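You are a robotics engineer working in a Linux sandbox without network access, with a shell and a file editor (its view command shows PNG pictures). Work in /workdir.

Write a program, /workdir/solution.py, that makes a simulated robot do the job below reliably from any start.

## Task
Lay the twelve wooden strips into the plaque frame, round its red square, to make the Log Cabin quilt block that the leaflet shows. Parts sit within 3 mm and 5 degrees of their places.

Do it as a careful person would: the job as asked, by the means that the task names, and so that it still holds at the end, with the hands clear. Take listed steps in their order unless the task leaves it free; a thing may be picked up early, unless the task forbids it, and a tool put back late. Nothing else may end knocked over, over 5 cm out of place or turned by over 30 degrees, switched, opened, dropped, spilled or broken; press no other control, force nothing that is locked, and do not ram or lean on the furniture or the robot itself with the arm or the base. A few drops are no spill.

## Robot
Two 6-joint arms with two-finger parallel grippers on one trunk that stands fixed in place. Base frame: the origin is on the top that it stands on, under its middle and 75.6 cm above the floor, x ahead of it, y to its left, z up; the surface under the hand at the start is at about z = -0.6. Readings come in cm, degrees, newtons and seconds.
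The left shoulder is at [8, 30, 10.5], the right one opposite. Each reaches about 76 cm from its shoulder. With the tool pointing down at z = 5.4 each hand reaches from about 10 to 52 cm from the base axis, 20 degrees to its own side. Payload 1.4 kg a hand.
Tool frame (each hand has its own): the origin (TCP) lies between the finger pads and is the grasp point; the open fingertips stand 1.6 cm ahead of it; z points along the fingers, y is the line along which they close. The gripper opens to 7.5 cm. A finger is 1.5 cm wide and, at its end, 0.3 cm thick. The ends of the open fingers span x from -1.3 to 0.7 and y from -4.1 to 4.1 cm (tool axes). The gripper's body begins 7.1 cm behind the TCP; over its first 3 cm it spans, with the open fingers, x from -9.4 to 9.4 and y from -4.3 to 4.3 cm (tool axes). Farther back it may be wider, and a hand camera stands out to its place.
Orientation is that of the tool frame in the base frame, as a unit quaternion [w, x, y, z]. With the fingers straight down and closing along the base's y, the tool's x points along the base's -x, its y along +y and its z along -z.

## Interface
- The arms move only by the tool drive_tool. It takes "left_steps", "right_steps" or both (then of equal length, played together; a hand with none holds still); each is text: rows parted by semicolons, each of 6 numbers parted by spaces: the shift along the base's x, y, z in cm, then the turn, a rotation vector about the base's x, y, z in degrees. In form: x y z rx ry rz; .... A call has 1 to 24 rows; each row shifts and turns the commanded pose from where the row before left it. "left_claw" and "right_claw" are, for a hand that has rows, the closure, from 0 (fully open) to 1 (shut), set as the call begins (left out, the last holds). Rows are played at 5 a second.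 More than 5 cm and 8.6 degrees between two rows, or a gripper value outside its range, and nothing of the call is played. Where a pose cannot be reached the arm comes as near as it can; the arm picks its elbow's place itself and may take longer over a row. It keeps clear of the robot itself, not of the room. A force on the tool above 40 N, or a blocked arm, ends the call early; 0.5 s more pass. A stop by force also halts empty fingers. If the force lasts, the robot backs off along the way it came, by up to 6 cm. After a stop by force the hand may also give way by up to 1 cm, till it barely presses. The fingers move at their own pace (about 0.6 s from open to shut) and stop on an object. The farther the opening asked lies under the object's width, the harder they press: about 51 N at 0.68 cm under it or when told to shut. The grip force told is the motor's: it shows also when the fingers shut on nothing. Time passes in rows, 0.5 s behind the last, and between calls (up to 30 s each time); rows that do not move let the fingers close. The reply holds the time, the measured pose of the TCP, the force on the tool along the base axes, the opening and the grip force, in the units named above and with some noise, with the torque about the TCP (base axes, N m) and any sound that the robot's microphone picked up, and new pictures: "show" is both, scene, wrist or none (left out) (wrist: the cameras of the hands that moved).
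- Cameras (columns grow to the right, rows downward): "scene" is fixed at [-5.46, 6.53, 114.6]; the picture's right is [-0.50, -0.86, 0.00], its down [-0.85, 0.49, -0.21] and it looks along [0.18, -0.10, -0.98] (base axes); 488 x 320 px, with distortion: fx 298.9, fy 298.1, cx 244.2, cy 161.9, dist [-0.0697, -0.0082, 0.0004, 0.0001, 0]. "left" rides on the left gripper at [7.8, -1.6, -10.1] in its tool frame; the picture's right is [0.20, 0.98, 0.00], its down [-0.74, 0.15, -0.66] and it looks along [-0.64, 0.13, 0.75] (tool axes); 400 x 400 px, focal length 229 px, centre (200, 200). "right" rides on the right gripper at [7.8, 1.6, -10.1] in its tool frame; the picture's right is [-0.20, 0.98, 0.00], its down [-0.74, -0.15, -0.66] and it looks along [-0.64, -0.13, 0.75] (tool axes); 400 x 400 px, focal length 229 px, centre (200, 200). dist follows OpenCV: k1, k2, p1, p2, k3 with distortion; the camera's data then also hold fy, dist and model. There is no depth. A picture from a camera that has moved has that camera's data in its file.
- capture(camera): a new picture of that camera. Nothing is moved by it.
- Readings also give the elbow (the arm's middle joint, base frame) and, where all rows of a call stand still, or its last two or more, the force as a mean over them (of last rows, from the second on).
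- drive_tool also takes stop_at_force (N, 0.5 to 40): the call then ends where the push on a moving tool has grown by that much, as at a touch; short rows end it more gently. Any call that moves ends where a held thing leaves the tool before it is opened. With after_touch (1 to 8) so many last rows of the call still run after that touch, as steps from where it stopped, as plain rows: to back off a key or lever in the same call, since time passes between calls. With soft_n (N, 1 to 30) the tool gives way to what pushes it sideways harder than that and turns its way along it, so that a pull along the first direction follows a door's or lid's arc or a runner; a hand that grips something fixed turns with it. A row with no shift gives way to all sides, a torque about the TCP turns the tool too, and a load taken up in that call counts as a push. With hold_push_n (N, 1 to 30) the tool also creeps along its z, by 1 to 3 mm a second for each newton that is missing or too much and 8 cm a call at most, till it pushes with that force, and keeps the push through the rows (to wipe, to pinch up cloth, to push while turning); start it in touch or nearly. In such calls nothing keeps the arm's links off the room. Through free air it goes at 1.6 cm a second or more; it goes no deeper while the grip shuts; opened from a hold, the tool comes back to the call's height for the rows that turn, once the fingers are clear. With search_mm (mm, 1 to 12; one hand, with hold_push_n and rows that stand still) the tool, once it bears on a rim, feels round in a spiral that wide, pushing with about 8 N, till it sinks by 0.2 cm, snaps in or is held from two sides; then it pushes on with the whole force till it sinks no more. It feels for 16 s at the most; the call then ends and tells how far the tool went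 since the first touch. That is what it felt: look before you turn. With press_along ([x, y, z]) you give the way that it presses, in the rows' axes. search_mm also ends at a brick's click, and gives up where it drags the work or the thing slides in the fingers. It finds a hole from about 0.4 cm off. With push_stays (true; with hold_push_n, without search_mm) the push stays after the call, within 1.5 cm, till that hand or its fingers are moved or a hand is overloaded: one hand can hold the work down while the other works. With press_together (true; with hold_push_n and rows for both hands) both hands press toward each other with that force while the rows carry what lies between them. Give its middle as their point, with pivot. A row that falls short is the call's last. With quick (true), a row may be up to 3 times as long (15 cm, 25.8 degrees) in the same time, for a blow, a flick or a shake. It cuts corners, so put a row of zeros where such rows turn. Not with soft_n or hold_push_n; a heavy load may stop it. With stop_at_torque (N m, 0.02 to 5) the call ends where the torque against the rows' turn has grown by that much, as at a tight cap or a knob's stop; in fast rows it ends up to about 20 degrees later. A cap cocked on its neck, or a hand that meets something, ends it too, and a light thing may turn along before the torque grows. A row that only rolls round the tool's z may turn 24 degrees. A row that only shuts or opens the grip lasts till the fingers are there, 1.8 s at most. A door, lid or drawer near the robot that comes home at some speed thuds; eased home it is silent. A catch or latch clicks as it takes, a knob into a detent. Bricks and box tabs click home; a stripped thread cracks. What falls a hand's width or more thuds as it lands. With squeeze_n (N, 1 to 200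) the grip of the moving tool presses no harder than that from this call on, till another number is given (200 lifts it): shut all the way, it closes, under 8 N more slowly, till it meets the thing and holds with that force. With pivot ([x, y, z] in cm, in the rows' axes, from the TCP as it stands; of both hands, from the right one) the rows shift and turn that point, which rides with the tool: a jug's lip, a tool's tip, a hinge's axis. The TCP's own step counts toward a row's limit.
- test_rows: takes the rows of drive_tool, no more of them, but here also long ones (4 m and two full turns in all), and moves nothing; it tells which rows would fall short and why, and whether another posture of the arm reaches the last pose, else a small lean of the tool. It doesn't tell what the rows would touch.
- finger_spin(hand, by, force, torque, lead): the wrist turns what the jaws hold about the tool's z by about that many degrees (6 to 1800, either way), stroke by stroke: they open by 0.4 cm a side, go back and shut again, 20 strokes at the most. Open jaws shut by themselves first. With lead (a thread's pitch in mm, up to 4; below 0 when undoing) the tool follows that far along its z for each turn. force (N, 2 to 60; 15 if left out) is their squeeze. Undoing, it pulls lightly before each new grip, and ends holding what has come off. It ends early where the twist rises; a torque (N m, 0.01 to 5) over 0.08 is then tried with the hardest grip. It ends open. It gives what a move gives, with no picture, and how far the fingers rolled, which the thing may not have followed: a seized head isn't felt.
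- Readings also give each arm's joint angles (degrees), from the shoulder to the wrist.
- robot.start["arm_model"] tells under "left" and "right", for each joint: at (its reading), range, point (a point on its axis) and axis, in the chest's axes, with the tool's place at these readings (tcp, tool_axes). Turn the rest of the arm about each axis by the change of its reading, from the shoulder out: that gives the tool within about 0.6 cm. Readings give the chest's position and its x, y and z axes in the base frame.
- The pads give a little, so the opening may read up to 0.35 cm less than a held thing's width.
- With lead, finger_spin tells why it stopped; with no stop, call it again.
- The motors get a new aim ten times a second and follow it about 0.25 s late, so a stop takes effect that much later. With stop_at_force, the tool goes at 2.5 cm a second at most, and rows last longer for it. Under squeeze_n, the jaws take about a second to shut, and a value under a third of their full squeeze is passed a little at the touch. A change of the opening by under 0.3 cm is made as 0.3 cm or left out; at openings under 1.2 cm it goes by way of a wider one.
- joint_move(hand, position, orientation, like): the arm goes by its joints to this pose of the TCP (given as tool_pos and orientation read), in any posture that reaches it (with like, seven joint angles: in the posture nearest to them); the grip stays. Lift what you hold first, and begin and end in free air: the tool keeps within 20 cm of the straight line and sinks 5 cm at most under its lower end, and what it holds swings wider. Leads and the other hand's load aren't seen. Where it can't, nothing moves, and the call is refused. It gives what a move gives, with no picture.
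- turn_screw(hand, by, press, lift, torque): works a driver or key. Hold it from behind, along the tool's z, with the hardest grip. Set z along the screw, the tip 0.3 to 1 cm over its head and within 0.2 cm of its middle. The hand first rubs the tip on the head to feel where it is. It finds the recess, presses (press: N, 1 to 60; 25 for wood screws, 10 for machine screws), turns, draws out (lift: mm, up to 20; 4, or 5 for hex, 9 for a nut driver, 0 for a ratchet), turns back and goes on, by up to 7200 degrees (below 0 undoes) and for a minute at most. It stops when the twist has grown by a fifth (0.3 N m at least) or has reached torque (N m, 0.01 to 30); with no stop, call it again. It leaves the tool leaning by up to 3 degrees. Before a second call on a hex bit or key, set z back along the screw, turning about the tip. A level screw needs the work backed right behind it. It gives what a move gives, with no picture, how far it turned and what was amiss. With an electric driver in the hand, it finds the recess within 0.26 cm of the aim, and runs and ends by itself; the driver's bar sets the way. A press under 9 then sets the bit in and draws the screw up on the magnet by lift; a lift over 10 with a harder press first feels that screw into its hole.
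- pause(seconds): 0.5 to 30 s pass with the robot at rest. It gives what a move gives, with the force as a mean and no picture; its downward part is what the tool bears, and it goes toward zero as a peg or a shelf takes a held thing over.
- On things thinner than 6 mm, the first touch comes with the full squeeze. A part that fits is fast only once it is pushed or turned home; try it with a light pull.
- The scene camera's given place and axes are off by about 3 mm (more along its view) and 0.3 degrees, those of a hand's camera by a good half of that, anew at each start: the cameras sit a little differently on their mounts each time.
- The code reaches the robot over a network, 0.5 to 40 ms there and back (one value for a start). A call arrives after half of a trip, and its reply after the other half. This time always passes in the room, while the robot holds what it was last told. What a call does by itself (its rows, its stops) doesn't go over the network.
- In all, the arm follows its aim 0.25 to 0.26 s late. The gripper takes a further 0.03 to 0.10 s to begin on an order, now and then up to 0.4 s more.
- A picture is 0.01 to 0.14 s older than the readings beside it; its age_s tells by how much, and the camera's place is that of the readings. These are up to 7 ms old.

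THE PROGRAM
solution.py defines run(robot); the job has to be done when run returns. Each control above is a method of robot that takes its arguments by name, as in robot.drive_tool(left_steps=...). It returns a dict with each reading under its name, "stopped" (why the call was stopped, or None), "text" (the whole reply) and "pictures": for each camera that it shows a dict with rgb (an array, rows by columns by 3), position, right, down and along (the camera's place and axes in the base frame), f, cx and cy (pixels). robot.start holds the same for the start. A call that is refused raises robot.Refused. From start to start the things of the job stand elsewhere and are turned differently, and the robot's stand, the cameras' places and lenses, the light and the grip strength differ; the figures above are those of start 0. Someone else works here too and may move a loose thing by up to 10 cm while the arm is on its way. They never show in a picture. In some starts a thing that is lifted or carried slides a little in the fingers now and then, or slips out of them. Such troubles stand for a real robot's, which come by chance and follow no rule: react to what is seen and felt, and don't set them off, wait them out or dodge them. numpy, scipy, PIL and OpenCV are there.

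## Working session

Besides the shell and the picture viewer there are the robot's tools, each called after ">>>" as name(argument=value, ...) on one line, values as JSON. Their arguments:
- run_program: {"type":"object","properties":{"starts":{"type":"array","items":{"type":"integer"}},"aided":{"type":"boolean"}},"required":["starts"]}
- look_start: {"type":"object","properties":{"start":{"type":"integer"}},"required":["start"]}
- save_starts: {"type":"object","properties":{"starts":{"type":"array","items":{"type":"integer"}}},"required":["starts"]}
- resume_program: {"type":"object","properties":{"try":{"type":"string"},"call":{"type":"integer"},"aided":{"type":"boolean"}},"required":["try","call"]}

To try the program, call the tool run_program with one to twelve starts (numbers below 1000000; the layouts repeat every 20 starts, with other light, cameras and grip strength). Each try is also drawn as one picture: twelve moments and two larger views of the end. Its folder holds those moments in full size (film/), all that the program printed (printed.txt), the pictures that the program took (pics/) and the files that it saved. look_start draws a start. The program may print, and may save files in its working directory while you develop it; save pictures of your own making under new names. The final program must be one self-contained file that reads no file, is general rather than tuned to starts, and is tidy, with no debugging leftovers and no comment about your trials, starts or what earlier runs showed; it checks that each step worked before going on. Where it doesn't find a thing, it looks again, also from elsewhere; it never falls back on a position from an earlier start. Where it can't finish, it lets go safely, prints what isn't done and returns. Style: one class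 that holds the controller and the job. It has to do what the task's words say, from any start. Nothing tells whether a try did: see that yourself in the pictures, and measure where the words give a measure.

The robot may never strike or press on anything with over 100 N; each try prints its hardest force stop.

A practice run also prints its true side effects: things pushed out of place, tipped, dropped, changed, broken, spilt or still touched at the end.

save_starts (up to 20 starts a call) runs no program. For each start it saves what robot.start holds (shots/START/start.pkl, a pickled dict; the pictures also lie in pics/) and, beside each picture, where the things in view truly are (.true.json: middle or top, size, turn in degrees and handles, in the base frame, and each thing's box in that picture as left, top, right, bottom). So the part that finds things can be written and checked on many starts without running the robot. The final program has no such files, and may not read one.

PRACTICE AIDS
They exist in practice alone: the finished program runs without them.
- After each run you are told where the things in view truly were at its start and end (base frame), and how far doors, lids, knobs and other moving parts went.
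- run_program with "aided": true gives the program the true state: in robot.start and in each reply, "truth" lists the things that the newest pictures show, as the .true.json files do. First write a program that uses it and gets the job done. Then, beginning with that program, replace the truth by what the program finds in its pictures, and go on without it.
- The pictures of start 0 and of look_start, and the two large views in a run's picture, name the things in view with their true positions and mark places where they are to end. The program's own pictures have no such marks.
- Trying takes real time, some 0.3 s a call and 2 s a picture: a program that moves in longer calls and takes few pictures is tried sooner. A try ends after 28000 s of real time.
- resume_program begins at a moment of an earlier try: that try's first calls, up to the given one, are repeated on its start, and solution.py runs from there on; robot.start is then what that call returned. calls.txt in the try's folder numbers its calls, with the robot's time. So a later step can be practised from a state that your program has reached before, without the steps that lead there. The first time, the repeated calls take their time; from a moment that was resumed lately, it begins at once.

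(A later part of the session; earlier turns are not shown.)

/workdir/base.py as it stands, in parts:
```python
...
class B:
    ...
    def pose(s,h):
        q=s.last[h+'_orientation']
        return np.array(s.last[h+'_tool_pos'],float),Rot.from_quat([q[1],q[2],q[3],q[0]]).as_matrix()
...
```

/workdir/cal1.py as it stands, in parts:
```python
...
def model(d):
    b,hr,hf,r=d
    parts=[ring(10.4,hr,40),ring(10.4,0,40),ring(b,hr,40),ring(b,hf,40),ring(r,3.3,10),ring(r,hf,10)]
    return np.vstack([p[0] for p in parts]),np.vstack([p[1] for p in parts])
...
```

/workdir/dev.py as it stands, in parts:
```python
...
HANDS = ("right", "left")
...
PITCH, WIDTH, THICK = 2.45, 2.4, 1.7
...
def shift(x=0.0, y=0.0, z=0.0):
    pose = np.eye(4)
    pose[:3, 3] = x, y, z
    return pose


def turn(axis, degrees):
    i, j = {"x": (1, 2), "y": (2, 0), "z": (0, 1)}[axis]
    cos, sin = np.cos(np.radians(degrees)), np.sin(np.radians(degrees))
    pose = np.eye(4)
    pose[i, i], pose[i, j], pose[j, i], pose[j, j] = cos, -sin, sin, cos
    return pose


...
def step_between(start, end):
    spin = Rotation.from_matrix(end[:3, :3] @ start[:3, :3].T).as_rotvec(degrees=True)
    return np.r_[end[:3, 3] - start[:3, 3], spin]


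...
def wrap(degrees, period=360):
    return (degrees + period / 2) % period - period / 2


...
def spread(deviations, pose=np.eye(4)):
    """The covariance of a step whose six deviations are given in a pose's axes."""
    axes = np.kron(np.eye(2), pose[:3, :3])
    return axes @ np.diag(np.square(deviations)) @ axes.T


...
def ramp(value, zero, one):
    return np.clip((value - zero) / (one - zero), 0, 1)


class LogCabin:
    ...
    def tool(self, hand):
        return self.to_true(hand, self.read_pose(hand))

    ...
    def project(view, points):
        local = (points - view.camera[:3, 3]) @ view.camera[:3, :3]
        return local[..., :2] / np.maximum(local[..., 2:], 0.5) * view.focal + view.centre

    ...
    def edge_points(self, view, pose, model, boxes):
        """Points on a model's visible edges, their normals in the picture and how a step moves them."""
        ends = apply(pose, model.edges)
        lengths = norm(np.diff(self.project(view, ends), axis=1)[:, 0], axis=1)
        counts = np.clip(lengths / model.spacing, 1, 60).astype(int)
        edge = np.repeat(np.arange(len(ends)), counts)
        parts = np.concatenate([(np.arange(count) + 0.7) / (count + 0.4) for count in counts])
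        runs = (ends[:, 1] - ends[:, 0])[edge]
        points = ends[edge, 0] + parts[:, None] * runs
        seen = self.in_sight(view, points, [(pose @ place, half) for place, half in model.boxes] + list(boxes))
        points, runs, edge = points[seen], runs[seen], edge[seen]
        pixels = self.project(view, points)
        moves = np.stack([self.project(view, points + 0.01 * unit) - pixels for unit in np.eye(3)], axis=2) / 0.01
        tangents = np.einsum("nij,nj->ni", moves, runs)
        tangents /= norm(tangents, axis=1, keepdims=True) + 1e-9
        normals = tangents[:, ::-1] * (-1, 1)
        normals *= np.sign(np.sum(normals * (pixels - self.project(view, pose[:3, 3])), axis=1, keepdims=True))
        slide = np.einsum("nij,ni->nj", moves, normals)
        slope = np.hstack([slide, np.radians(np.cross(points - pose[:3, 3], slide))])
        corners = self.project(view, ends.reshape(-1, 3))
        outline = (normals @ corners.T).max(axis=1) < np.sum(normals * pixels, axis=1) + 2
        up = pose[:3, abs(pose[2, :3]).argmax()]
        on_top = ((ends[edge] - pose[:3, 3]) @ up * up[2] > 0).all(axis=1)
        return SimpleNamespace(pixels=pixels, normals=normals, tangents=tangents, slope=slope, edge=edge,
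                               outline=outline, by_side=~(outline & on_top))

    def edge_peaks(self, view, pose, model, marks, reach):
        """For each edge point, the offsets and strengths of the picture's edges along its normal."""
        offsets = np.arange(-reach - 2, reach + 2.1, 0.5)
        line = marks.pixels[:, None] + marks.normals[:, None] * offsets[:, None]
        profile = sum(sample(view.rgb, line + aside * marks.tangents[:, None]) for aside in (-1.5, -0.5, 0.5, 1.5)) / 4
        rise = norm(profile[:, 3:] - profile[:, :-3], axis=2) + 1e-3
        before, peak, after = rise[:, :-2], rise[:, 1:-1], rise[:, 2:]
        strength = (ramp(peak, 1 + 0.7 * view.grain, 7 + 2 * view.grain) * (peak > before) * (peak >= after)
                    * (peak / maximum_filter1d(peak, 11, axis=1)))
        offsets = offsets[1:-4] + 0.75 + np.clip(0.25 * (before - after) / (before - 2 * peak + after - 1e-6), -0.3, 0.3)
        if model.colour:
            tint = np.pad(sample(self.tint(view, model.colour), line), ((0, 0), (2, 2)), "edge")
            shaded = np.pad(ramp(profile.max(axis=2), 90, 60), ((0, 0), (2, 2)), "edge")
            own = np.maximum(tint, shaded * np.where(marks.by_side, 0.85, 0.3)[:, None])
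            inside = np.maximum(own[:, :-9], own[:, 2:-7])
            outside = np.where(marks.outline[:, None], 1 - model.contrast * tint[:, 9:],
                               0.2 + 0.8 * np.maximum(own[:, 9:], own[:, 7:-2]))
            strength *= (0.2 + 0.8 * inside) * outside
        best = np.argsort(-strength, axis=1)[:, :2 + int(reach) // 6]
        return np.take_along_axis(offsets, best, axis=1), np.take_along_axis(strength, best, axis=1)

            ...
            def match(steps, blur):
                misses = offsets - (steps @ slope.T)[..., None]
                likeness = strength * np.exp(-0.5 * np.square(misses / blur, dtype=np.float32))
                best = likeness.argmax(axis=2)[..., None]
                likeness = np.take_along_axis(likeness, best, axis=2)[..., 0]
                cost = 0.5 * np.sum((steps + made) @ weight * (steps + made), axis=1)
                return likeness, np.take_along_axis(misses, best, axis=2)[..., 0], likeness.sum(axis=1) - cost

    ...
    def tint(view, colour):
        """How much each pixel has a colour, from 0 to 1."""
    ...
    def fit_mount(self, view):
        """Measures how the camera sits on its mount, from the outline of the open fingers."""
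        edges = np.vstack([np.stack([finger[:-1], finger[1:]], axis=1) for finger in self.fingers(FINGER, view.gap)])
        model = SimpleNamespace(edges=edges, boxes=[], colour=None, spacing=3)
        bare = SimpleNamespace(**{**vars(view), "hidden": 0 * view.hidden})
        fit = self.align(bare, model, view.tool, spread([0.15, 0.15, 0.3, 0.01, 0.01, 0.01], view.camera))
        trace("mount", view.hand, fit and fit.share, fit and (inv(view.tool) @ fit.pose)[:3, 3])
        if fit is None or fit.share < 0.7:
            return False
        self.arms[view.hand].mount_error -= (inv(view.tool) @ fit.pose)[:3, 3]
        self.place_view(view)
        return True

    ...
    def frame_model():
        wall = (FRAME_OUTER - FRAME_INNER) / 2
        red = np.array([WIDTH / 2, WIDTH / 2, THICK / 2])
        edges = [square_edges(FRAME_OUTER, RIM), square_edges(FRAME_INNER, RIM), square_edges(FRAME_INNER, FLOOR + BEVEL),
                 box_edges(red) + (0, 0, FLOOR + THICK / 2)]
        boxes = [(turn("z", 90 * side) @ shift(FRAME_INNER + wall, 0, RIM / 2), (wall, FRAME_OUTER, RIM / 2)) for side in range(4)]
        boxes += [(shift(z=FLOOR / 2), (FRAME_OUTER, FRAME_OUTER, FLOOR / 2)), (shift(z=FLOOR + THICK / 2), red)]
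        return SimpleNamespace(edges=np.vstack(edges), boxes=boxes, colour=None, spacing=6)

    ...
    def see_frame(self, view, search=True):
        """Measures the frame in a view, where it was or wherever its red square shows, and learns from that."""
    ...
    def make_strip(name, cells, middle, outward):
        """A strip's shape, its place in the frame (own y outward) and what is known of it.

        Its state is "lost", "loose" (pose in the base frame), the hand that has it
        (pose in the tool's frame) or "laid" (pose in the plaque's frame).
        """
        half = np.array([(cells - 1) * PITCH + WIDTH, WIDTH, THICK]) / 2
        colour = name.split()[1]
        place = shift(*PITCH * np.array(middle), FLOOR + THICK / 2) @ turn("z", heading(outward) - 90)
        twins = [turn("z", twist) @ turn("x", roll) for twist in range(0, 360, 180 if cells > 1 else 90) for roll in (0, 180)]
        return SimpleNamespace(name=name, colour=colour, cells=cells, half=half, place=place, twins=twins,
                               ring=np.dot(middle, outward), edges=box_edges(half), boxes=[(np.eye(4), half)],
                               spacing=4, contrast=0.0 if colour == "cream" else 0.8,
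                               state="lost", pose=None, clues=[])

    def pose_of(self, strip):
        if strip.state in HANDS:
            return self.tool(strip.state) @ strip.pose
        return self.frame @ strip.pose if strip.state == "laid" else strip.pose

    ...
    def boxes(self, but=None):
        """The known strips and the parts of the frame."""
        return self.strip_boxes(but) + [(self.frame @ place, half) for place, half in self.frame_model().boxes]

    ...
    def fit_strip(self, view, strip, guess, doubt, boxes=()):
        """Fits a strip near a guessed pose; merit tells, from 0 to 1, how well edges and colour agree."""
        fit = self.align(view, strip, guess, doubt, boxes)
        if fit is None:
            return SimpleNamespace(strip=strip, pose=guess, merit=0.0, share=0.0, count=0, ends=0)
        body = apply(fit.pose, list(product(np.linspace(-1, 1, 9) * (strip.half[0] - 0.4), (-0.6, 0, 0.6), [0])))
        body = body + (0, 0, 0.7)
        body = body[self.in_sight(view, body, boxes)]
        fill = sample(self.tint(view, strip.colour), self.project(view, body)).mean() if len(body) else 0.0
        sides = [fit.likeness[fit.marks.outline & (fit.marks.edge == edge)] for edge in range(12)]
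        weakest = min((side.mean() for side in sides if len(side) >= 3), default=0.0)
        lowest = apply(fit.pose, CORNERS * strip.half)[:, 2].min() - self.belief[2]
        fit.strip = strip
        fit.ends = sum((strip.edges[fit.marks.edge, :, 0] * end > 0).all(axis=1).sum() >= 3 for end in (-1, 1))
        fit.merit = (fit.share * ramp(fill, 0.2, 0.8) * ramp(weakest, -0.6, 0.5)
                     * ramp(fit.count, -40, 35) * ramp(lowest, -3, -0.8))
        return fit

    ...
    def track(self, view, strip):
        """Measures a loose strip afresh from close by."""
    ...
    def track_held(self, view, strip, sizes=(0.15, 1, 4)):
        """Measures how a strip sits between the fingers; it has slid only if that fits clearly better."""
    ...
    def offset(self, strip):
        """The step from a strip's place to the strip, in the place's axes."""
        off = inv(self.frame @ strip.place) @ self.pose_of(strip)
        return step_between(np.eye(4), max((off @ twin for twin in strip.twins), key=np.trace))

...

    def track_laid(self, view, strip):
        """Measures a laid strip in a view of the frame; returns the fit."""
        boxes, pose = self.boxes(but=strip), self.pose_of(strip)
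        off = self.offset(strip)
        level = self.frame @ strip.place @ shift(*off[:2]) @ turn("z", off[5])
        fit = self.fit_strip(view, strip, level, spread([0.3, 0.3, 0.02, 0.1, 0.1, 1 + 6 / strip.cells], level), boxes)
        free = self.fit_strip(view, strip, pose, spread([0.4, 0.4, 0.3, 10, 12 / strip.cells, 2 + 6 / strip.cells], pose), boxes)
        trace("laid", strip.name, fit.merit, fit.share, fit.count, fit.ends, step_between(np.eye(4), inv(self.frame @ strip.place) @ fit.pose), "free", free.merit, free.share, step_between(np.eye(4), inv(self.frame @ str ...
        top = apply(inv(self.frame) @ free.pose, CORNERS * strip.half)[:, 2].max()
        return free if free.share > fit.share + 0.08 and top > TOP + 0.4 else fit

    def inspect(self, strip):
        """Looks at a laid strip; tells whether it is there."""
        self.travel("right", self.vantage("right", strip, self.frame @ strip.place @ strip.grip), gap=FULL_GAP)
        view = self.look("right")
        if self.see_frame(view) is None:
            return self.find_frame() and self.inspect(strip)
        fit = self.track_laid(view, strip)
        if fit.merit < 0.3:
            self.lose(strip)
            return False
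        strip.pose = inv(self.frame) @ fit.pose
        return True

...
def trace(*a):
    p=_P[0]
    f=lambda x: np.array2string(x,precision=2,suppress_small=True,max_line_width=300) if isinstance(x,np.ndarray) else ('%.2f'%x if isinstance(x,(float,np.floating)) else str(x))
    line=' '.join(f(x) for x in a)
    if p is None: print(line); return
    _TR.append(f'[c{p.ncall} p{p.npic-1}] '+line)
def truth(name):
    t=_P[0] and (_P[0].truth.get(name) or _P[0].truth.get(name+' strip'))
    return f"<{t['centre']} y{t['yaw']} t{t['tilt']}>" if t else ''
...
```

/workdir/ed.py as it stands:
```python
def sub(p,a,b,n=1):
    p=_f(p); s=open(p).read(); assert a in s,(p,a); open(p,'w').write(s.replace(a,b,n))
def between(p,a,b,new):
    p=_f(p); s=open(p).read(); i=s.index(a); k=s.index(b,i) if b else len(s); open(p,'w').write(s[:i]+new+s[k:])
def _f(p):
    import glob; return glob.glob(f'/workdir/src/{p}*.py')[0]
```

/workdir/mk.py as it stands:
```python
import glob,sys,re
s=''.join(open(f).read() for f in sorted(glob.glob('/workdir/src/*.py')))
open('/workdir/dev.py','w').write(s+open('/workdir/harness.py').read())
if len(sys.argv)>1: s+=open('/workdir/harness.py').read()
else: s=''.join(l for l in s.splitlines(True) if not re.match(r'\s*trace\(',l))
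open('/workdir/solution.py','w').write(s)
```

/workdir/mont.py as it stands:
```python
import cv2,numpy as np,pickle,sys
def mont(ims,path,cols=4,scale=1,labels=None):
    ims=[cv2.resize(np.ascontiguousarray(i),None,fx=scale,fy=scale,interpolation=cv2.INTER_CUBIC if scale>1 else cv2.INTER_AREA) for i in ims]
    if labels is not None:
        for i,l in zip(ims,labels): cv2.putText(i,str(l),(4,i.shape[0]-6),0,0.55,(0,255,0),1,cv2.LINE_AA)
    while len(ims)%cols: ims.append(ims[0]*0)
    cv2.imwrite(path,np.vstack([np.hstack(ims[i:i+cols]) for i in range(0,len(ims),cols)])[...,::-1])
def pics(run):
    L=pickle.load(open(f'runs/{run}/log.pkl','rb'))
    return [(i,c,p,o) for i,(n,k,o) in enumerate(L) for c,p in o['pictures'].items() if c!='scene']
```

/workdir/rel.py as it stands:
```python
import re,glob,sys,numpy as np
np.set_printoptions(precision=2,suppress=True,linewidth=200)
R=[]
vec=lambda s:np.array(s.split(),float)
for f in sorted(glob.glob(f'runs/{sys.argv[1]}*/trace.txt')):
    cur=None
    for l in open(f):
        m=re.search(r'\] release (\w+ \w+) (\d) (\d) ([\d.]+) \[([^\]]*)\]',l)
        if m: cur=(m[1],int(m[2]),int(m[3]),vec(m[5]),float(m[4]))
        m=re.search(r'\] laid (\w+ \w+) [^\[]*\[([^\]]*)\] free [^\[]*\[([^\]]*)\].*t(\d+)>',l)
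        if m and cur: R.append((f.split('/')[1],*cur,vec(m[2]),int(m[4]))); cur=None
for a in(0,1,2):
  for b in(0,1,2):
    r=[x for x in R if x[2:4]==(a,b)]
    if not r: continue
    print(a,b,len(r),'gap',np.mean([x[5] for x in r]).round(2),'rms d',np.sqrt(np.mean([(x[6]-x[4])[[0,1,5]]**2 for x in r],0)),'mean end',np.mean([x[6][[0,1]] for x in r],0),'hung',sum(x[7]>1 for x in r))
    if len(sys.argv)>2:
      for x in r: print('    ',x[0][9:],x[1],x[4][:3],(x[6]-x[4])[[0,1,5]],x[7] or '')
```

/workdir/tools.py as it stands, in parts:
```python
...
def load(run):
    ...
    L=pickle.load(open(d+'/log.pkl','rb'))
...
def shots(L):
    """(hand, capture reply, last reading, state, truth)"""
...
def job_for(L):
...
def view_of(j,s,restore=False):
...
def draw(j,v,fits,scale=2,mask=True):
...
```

```bash
cd /workdir && grep -n -B3 -A12 "let go" runs/007_start5/trace.txt | tail -22 | cut -c1-250; grep -h -E "refused|!!|LOST" runs/007_start{0,10,14,15,2}/trace.txt | cut -c1-220 | head -20;  python3 - <<'E'
from tools import *
import dev; dev.trace=lambda *a:None
ims=[]
for r,i in(('007_start14',111),('007_start15',146)):
    L=load(r); S=shots(L); j=job_for(L); v=view_of(j,S[i],True); s=j.strips[9]; f=j.see_frame(v)
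    g=j.fit_strip(v,s,j.pose_of(s),dev.spread([.3,.3,.02,.1,.1,2]),j.boxes(but=s))
    ims+=[draw(j,v,[f,g],2)[:600]]
mont(ims,'v/a.png',2)
E
```

```text
156-[c193 p58] STEP long yellow left
157-[c194 p58] set down long yellow [22.04 -8.82  2.04] [ 68.12  36.47  79.29  55.49  85.82 -21.77]
158-[c196 p59] held long yellow 0.15 0.76 0.76 83 [-0.   -0.    0.    0.01  0.03  0.01] [ 0.13 -0.02  1.84] 2.27
159:[c197 p59] let go [ 0.04  0.07  0.49 -0.25  0.18 -0.17] [-0.7, 1.0, 0.6]
160-[c199 p59] STEP long yellow loose
161-[c202 p59] grip long yellow ('right', np.float64(0.7), np.float64(4.4)) [ 57.75  10.97 115.79  53.54  89.98 -32.08]
162-[c204 p60] track long yellow 0.50 0.49 105 2 [-0.26  0.18 -0.34  0.14  0.15  0.38] [21.78 -8.76  0.36] 0.35 <[22.2, -9.1, 0.1] y-89.0 t0>
163-[c204 p60] LOST long yellow [22.04 -8.94  0.7 ] <[22.2, -9.1, 0.1] y-89.0 t0>
164-[c204 p60] STEP long yellow lost
165-[c206 p61] found long yellow [21.83 -8.86  0.43] <[22.2, -9.1, 0.1] y-89.0 t0>
166-[c206 p61] STEP long yellow loose
167-[c207 p61] grip long yellow ('right', np.float64(0.7), np.float64(4.4)) [ 58.36  12.06 115.32  53.85  90.33 -31.27]
168-[c209 p62] track long yellow 0.67 0.68 106 2 [-0.03  0.04 -0.04  1.15 -0.06  0.54] [21.8  -8.82  0.38] 0.30 <[22.2, -9.1, 0.1] y-89.0 t0>
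169-[c210 p62] grip long yellow ('right', np.float64(0.0), np.float64(4.4)) [ 58.18  11.08 116.4   52.75  89.79 -32.  ]
170-[c212 p63] track long yellow 0.43 0.46 128 2 [ 0.11 -0.03 -0.07  0.12 -0.64 -0.11] [21.91 -8.85  0.32] 0.35 <[22.2, -9.1, 0.1] y-89.0 t0>
171-[c212 p63] LOST long yellow [21.8  -8.82  0.38] <[22.2, -9.1, 0.1] y-89.0 t0>
[c390 p106] LOST short purple [33.73 -2.47  1.28] <[25.4, 0.0, 1.1] y-5.0 t0>
[c407 p112] LOST short purple [25.28  0.34  1.5 ] <[25.4, 0.0, 1.1] y-5.0 t0>
[c427 p118] LOST short purple [25.45  0.25  1.45] <[25.4, 0.0, 1.1] y-5.0 t0>
[c446 p124] LOST short purple [25.45  0.27  1.46] <[25.4, 0.0, 1.1] y-5.0 t0>
[c365 p99] LOST short purple [42.28 -0.15  1.61] <[42.2, -0.4, 1.5] y-1.0 t0>
[c115 p37] refused right [10.51 12.71  2.74] right hand would fall short: row 3, 4 (row 3: the arm would meet the robot's body; short by 0.3 cm and 0.0 degrees; no clear posture reaches the last pose from here; it does w
[c263 p71] LOST short blue [ 25.31 -35.5    1.17] <[26.4, -35.4, 1.1] y0.0 t0>
[c271 p74] LOST short blue [ 25.28 -35.55   1.18] <[26.4, -35.4, 1.1] y0.0 t0>
[c279 p77] LOST short blue [ 25.3  -35.56   1.19] <[26.4, -35.4, 1.1] y0.0 t0>
[c564 p136] LOST long orange [ 23.66 -20.15   3.  ] <[24.8, -19.7, 1.9] y95.0 t0>
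[c132 p42] refused right [13.34 18.6   3.36] right hand would fall short: row 3, 4 (row 3: the arm would meet the robot's body; short by 2.3 cm and 0.0 degrees; no clear posture reaches the last pose from here; it does w
[c133 p42] refused right [12.94 19.07  3.38] right hand would fall short: row 10, 11 (row 10: the arm would meet the robot's body; short by 2.3 cm and 0.0 degrees; no clear posture reaches the last pose from here; it doe
[c141 p43] refused right [15.67 19.39  2.25] right hand would fall short: row 13 (row 13: the arm would meet the other arm; short by 0.3 cm and 0.0 degrees; no clear posture reaches the last pose from here; it does with 
```

View /workdir/v/a.png

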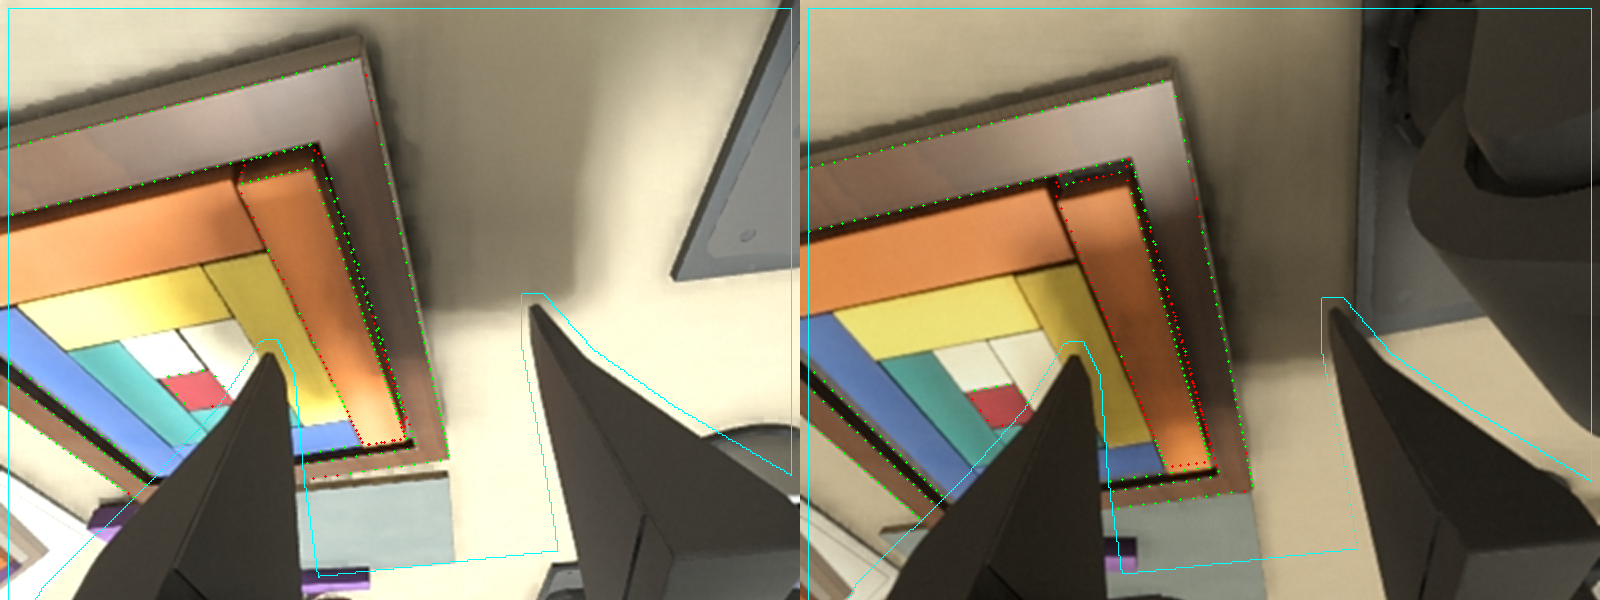

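```bash
cd /workdir && cat >> tools.py <<'E'
def show_fit(j,v,f,size=330,pad=.62):
    px=f.marks.pixels; c=(px.min(0)+px.max(0))/2; h=max(np.ptp(px,axis=0).max()*pad,30); k=size/2/h
    M=np.array([[k,0,size/2-k*c[0]],[0,k,size/2-k*c[1]]])
    o=cv2.warpAffine((255*(v.rgb/255)**.8).astype(np.uint8),M,(size,size),flags=cv2.INTER_CUBIC)
    t=cv2.warpAffine(np.repeat((j.tint(v,f.strip.colour)*200).astype(np.uint8)[...,None],3,2),M,(size,size))
    for im in(o,t):
        for u,l in zip((px-c)*k+size/2,f.likeness): cv2.circle(im,tuple(u.round().astype(int).tolist()),1,(0,255,0) if l>.5 else (255,0,0),-1)
    return np.vstack([o,t])
E
python3 - <<'E'
from tools import *
import dev; from dev import spread; dev.trace=lambda *a:None
ims=[];lab=[]
for r,i,k in(('007_start14',111,9),('007_start5',63,5),('007_start0',112,10),('007_start10',99,10),('007_start14',71,6)):
    L=load(r); S=shots(L); j=job_for(L); v=view_of(j,S[i],True); s=j.strips[k]
    if s.state=='laid': j.see_frame(v); d=spread([.3,.3,.02,.1,.1,2])
    else: d=spread([0.5, 0.5, 0.3, 8, 1 + 8 / s.cells, 4], s.pose)
    g=j.fit_strip(v,s,j.pose_of(s),d,j.boxes(but=s))
    ims+=[show_fit(j,v,g)]; lab+=['%s %.2f %.2f'%(r[4:],g.merit,g.share)]
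mont(ims,'v/a.png',5,1,lab)
E
```

```text
(no output)
```

View /workdir/v/a.png

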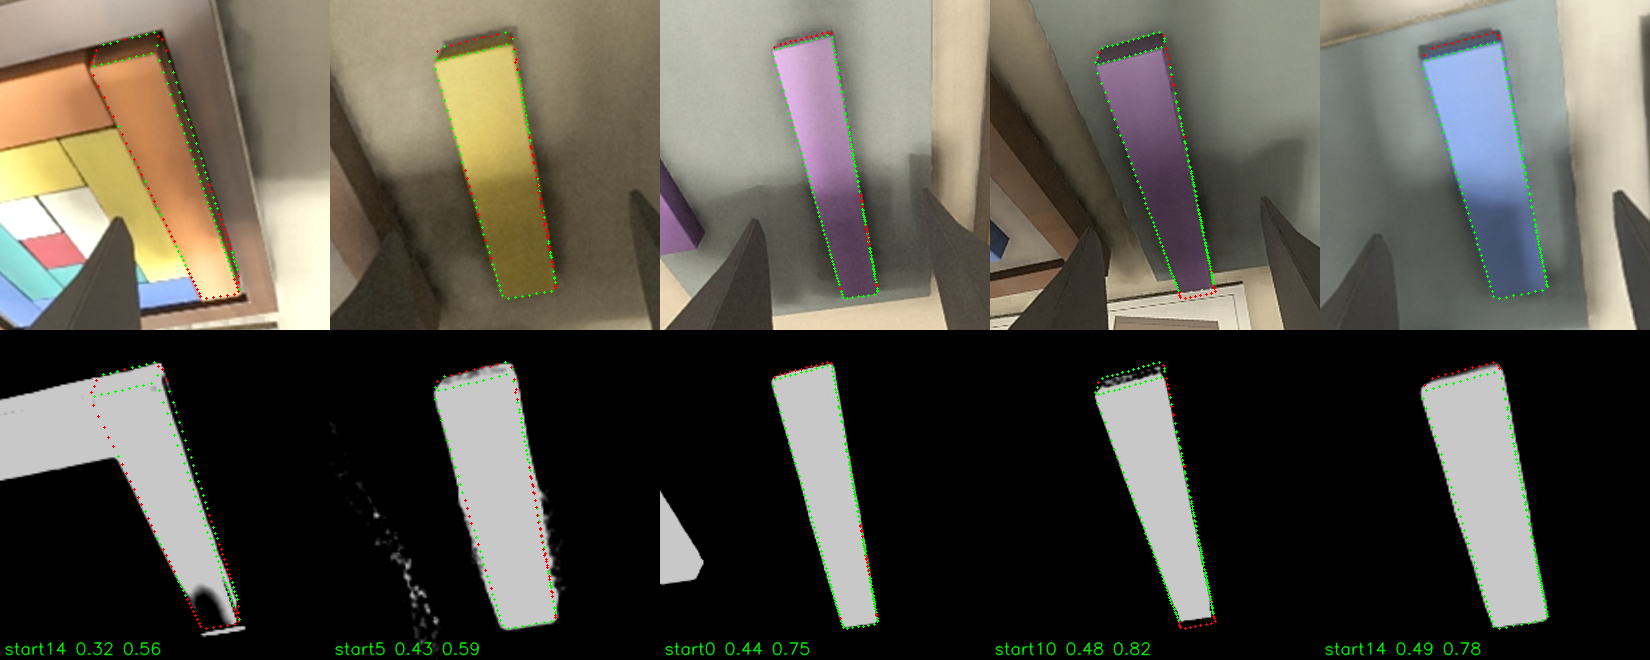

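```bash
cd /workdir
cat > replay.py <<'E'
from tools import *; import dev,re,copy,sys
from dev import *
from multiprocessing import Pool
def restore(j,s):
    st=copy.deepcopy(s.state); old=st.pop('strips'); arms=st.pop('arms'); vars(j).update(st)
    for h in arms: j.arms[h].mount_error=arms[h].mount_error
    for a,b in zip(j.strips,old): a.state,a.pose,a.clues=b.state,b.pose,b.clues
    return view_of(j,s)
def true_pose(t): return shift(*t['centre'])@turn('z',t['yaw'])
def one(d):
    cv2.setNumThreads(1); dev.trace=lambda *a:None
    L=load(d); S=shots(L); j=job_for(L); R=[]; seen=set(); fits=[]
    orig=j.fit_strip
    def spy(*a,**k): fits.append(orig(*a,**k)); return fits[-1]
    j.fit_strip=spy; cnt={}
    for l in open(d+'/trace.txt'):
        m=re.match(r'\[c\d+ p(\d+)\] (track|held|laid) (\w+ \w+)',l)
        if not m or m.groups() in seen or m[2] not in sys.argv[2]: continue
        seen.add(m.groups()); i=int(m[1]); cnt[m[2],m[3]]=cnt.get((m[2],m[3]),0)+1
        if cnt[m[2],m[3]]>8: continue
        v=restore(j,S[i]); s=[x for x in j.strips if x.name==m[3]][0]; t=S[i].truth.get(s.name+' strip'); fits.clear(); r=dict(run=d[5:],i=i,kind=m[2],name=s.name,tt=t and t['tilt'])
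        before=s.pose
        if m[2]=='track':
            r['ok']=j.track(v,s); r['tilt']=np.degrees(np.arccos(abs(s.pose[2,2]))); r['e']=step_between(before,s.pose)
        elif m[2]=='held':
            r['ok']=j.track_held(v,s,(1,)); r['e']=step_between(before,s.pose); r['pose']=s.pose; r['first']=l.split()[5]=='1'
        else:
            if j.see_frame(v) is None: print('no frame',d,i); continue
            r['ok']=j.track_laid(v,s); r['e']=j.offset(s)
            if t:
                T=S[i].truth['plaque frame']; F=shift(*T['centre'][:2],T['foot_top_z'][0])@turn('z',wrap(T['yaw'],90))
                r['true']=(inv(F@s.place)@true_pose(t))[:3,3]
        f=min(fits,key=lambda f:norm(f.pose[:3,3]-(v.tool@s.pose if s.state in HANDS else j.pose_of(s))[:3,3])) if s.state!='lost' else max(fits,key=lambda f:f.merit)
        r.update(merit=f.merit,share=f.share,im=show_fit(j,v,f,270)[:270] if f.count else np.zeros((270,270,3),np.uint8)); R.append(r)
    return R
if __name__=='__main__':
    R=sum(Pool(2).map(one,sorted(glob.glob('runs/'+sys.argv[1]))),[]); pickle.dump(R,open('rep.pkl','wb'))
    for k in('track','held','laid'):
        r=[x for x in R if x['kind']==k]
        if not r: continue
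        print(k,len(r),'fail',sum(not x['ok'] for x in r),'merit',np.percentile([x['merit'] for x in r],[0,2,5,10,25,50]),'|e| p50/90/100',*np.percentile([abs(x['e']) for x in r],[50,90,100],axis=0))
        if k=='track': print([(x['run'],x['i'],x['name'],x['tt'],round(x['tilt'])) for x in r if x['tt'] is not None and abs(x['tilt']-x['tt'])>5])
        if k=='held':
            D=[]
            for x in r:
                if x['first']: ref=x['pose']
                else: D.append(abs(min((step_between(ref,x['pose']@turn('z',a)@turn('x',b)) for a in(0,90,180,270) for b in(0,180)),key=norm)))
            print(' vs first',*np.percentile(D,[50,90,98],axis=0))
E
python3 - <<'E'
from ed import *
sub('20','counts = np.clip(lengths / model.spacing, 1, 60).astype(int)','counts = np.clip(lengths / model.spacing, 1, model.most).astype(int)')
sub('30','colour=None, spacing=3)','colour=None, spacing=3, most=60)')
sub('30','colour=None, spacing=6)','colour=None, spacing=6, most=60)')
sub('40','spacing=4, contrast=0.0 if colour == "cream" else 0.8','spacing=3, most=20, contrast={"cream": 0.0, "yellow": 0.3}.get(colour, 0.6)')
sub('20','''        strength = (ramp(peak, 1 + 0.7 * view.grain, 7 + 2 * view.grain) * (peak > before) * (peak >= after)
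                    * (peak / maximum_filter1d(peak, 11, axis=1)))''','''        strength = (ramp(peak, 1 + 0.7 * view.grain, 7 + 2 * view.grain) * (peak > before) * (peak >= after)
                    * np.interp(peak / maximum_filter1d(peak, 11, axis=1), (0.1, 0.5, 1), (0, 0.8, 1)))''')
between('20','        return SimpleNamespace(pixels=pixels','    def edge_peaks','''        marks = dict(pixels=pixels, normals=normals, tangents=tangents, slope=slope, edge=edge, outline=outline, on_top=on_top)
        # The lower edge of a strip's side that is seen edge-on can't be told from its upper edge.
        apart = abs(np.sum((self.project(view, points + up * up[2] * THICK) - pixels) * normals, axis=1))
        upright = abs(runs @ up) > 1
        kept = on_top | upright | (apart > 2.5) | (model.colour is None)
        return SimpleNamespace(**{name: values[kept] for name, values in marks.items()})

''')
sub('20','np.where(marks.by_side, 0.85, 0.3)','np.where(marks.on_top, 0.3, 0.85)')
sub('20','0.2 + 0.8 * np.maximum(own[:, 9:], own[:, 7:-2]))','0.6 + 0.4 * np.maximum(tint, shaded)[:, 7:-2])')
between('40','        sides = [fit.likeness','        lowest =','''        # Each of the four sides that is in sight has to show by its upper or its lower edge.
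        sides = {}
        for edge in np.flatnonzero(np.bincount(fit.marks.edge) >= 3):
            middle = fit.pose[:3, :3] * strip.edges[edge].mean(axis=0)
            middle[:, abs(fit.pose[2, :3]).argmax()] = 0
            if np.count_nonzero(middle.any(axis=0)) == 1:
                side = tuple(np.sign(middle.sum(axis=1) @ fit.pose[:3, :3]) * middle.any(axis=0))
                sides[side] = max(sides.get(side, 0), fit.likeness[fit.marks.edge == edge].mean())
        weakest = min(sides.values(), default=0.0)
''')
between('40','        fit.ends = sum(','        fit.merit = (','''        fit.ends = sum(side[0] != 0 for side in sides)
''')
between('40','        # Each of the four','        weakest','''        # Each of the four sides that is in sight has to show by its upper or its lower edge.
        sides, flat = {}, np.arange(3) != abs(fit.pose[2, :3]).argmax()
        for edge in np.flatnonzero(np.bincount(fit.marks.edge) >= 3):
            side = tuple(np.sign(strip.edges[edge].sum(axis=0)) * flat)
            if np.count_nonzero(side) == 1:
                sides[side] = max(sides.get(side, 0), fit.likeness[fit.marks.edge == edge].mean())
''')
between('60','    def track_laid','    def inspect','''    def track_laid(self, view, strip):
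        """Measures a laid strip by its top face; tells whether it shows, lying level or not."""
        boxes, off = self.boxes(but=strip), self.offset(strip)
        face = SimpleNamespace(**{**vars(strip), "edges": strip.edges[(strip.edges[..., 2] > 0).all(axis=1)], "contrast": 0.0})
        level = self.frame @ strip.place @ shift(*off[:2]) @ turn("z", off[5])
        fit = self.fit_strip(view, face, level, spread([0.3, 0.3, 0.03, 0.2, 0.15, 1 + 6 / strip.cells], level), boxes)
        flat = fit
        if fit.merit < 0.65:
            doubt = spread([0.5, 0.5, 0.3, 10, 14 / strip.cells, 2 + 8 / strip.cells], level)
            free = self.fit_strip(view, strip, level @ shift(0, 0.2, 0.3), doubt, boxes)
            fit = free if free.merit > fit.merit + 0.15 else fit
        trace("laid", strip.name, flat.merit, flat.share, flat.count, flat.ends, step_between(np.eye(4), inv(self.frame @ strip.place) @ flat.pose), "free", fit.merit, step_between(np.eye(4), inv(self.frame @ strip.place) @ fit.pose) if fit is not flat else "[]", truth(strip.name))
        if fit.merit > 0.25:
            strip.pose = inv(self.frame) @ fit.pose
        return fit.merit > 0.25

''')
E
python3 mk.py dbg; export OMP_NUM_THREADS=1 OPENBLAS_NUM_THREADS=1; time python3 replay.py '007*' track,held,laid
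cat > worst.py <<'E'
from tools import *
R=pickle.load(open('rep.pkl','rb')); sel=[]
for k in sys.argv[1].split(','):
    seen=set(); n=0
    for x in sorted([x for x in R if x['kind']==k],key=lambda x:x['merit']):
        if (x['run'],x['name']) in seen or n>=int(sys.argv[2]): continue
        seen.add((x['run'],x['name'])); sel.append(x); n+=1
mont([x['im'] for x in sel],'v/a.png',6,1,['%s/%d %s %.2f t%s'%(x['run'].replace('_start',':'),x['i'],x['kind'],x['merit'],x['tt']) for x in sel])
E
python3 worst.py track,held,laid 6
```

```text
track 183 fail 1 merit [0.42 0.63 0.7  0.73 0.79 0.83] |e| p50/90/100 [0.09 0.1  0.08 0.49 0.39 0.34] [0.37 0.36 0.38 3.31 3.28 0.94] [ 4.14  8.89  1.01 28.52 28.09  1.96]
[('007_start14', 119, 'long orange', 0, 6), ('007_start14', 121, 'long orange', 0, 6), ('007_start15', 152, 'long orange', 0, 7), ('007_start2', 101, 'long orange', 7, 2)]
held 249 fail 3 merit [0.   0.5  0.61 0.64 0.73 0.8 ] |e| p50/90/100 [0.02 0.01 0.04 0.58 0.29 0.08] [0.08 0.02 0.14 1.55 0.96 0.2 ] [0.18 0.03 0.39 3.03 2.55 0.59]
 vs first [0.02 0.01 0.05 0.82 0.38 0.11] [0.06 0.04 0.14 2.94 1.12 0.41] [0.19 0.06 0.38 5.71 2.79 0.62]
laid 94 fail 0 merit [0.54 0.66 0.72 0.78 0.88 0.92] |e| p50/90/100 [0.15 0.06 0.01 0.02 0.03 0.38] [0.35 0.18 0.03 0.04 0.11 2.33] [ 0.58  0.57  0.94  2.64  2.9  11.41]
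real	0m16.010s
user	0m28.296s
sys	0m0.724s
```

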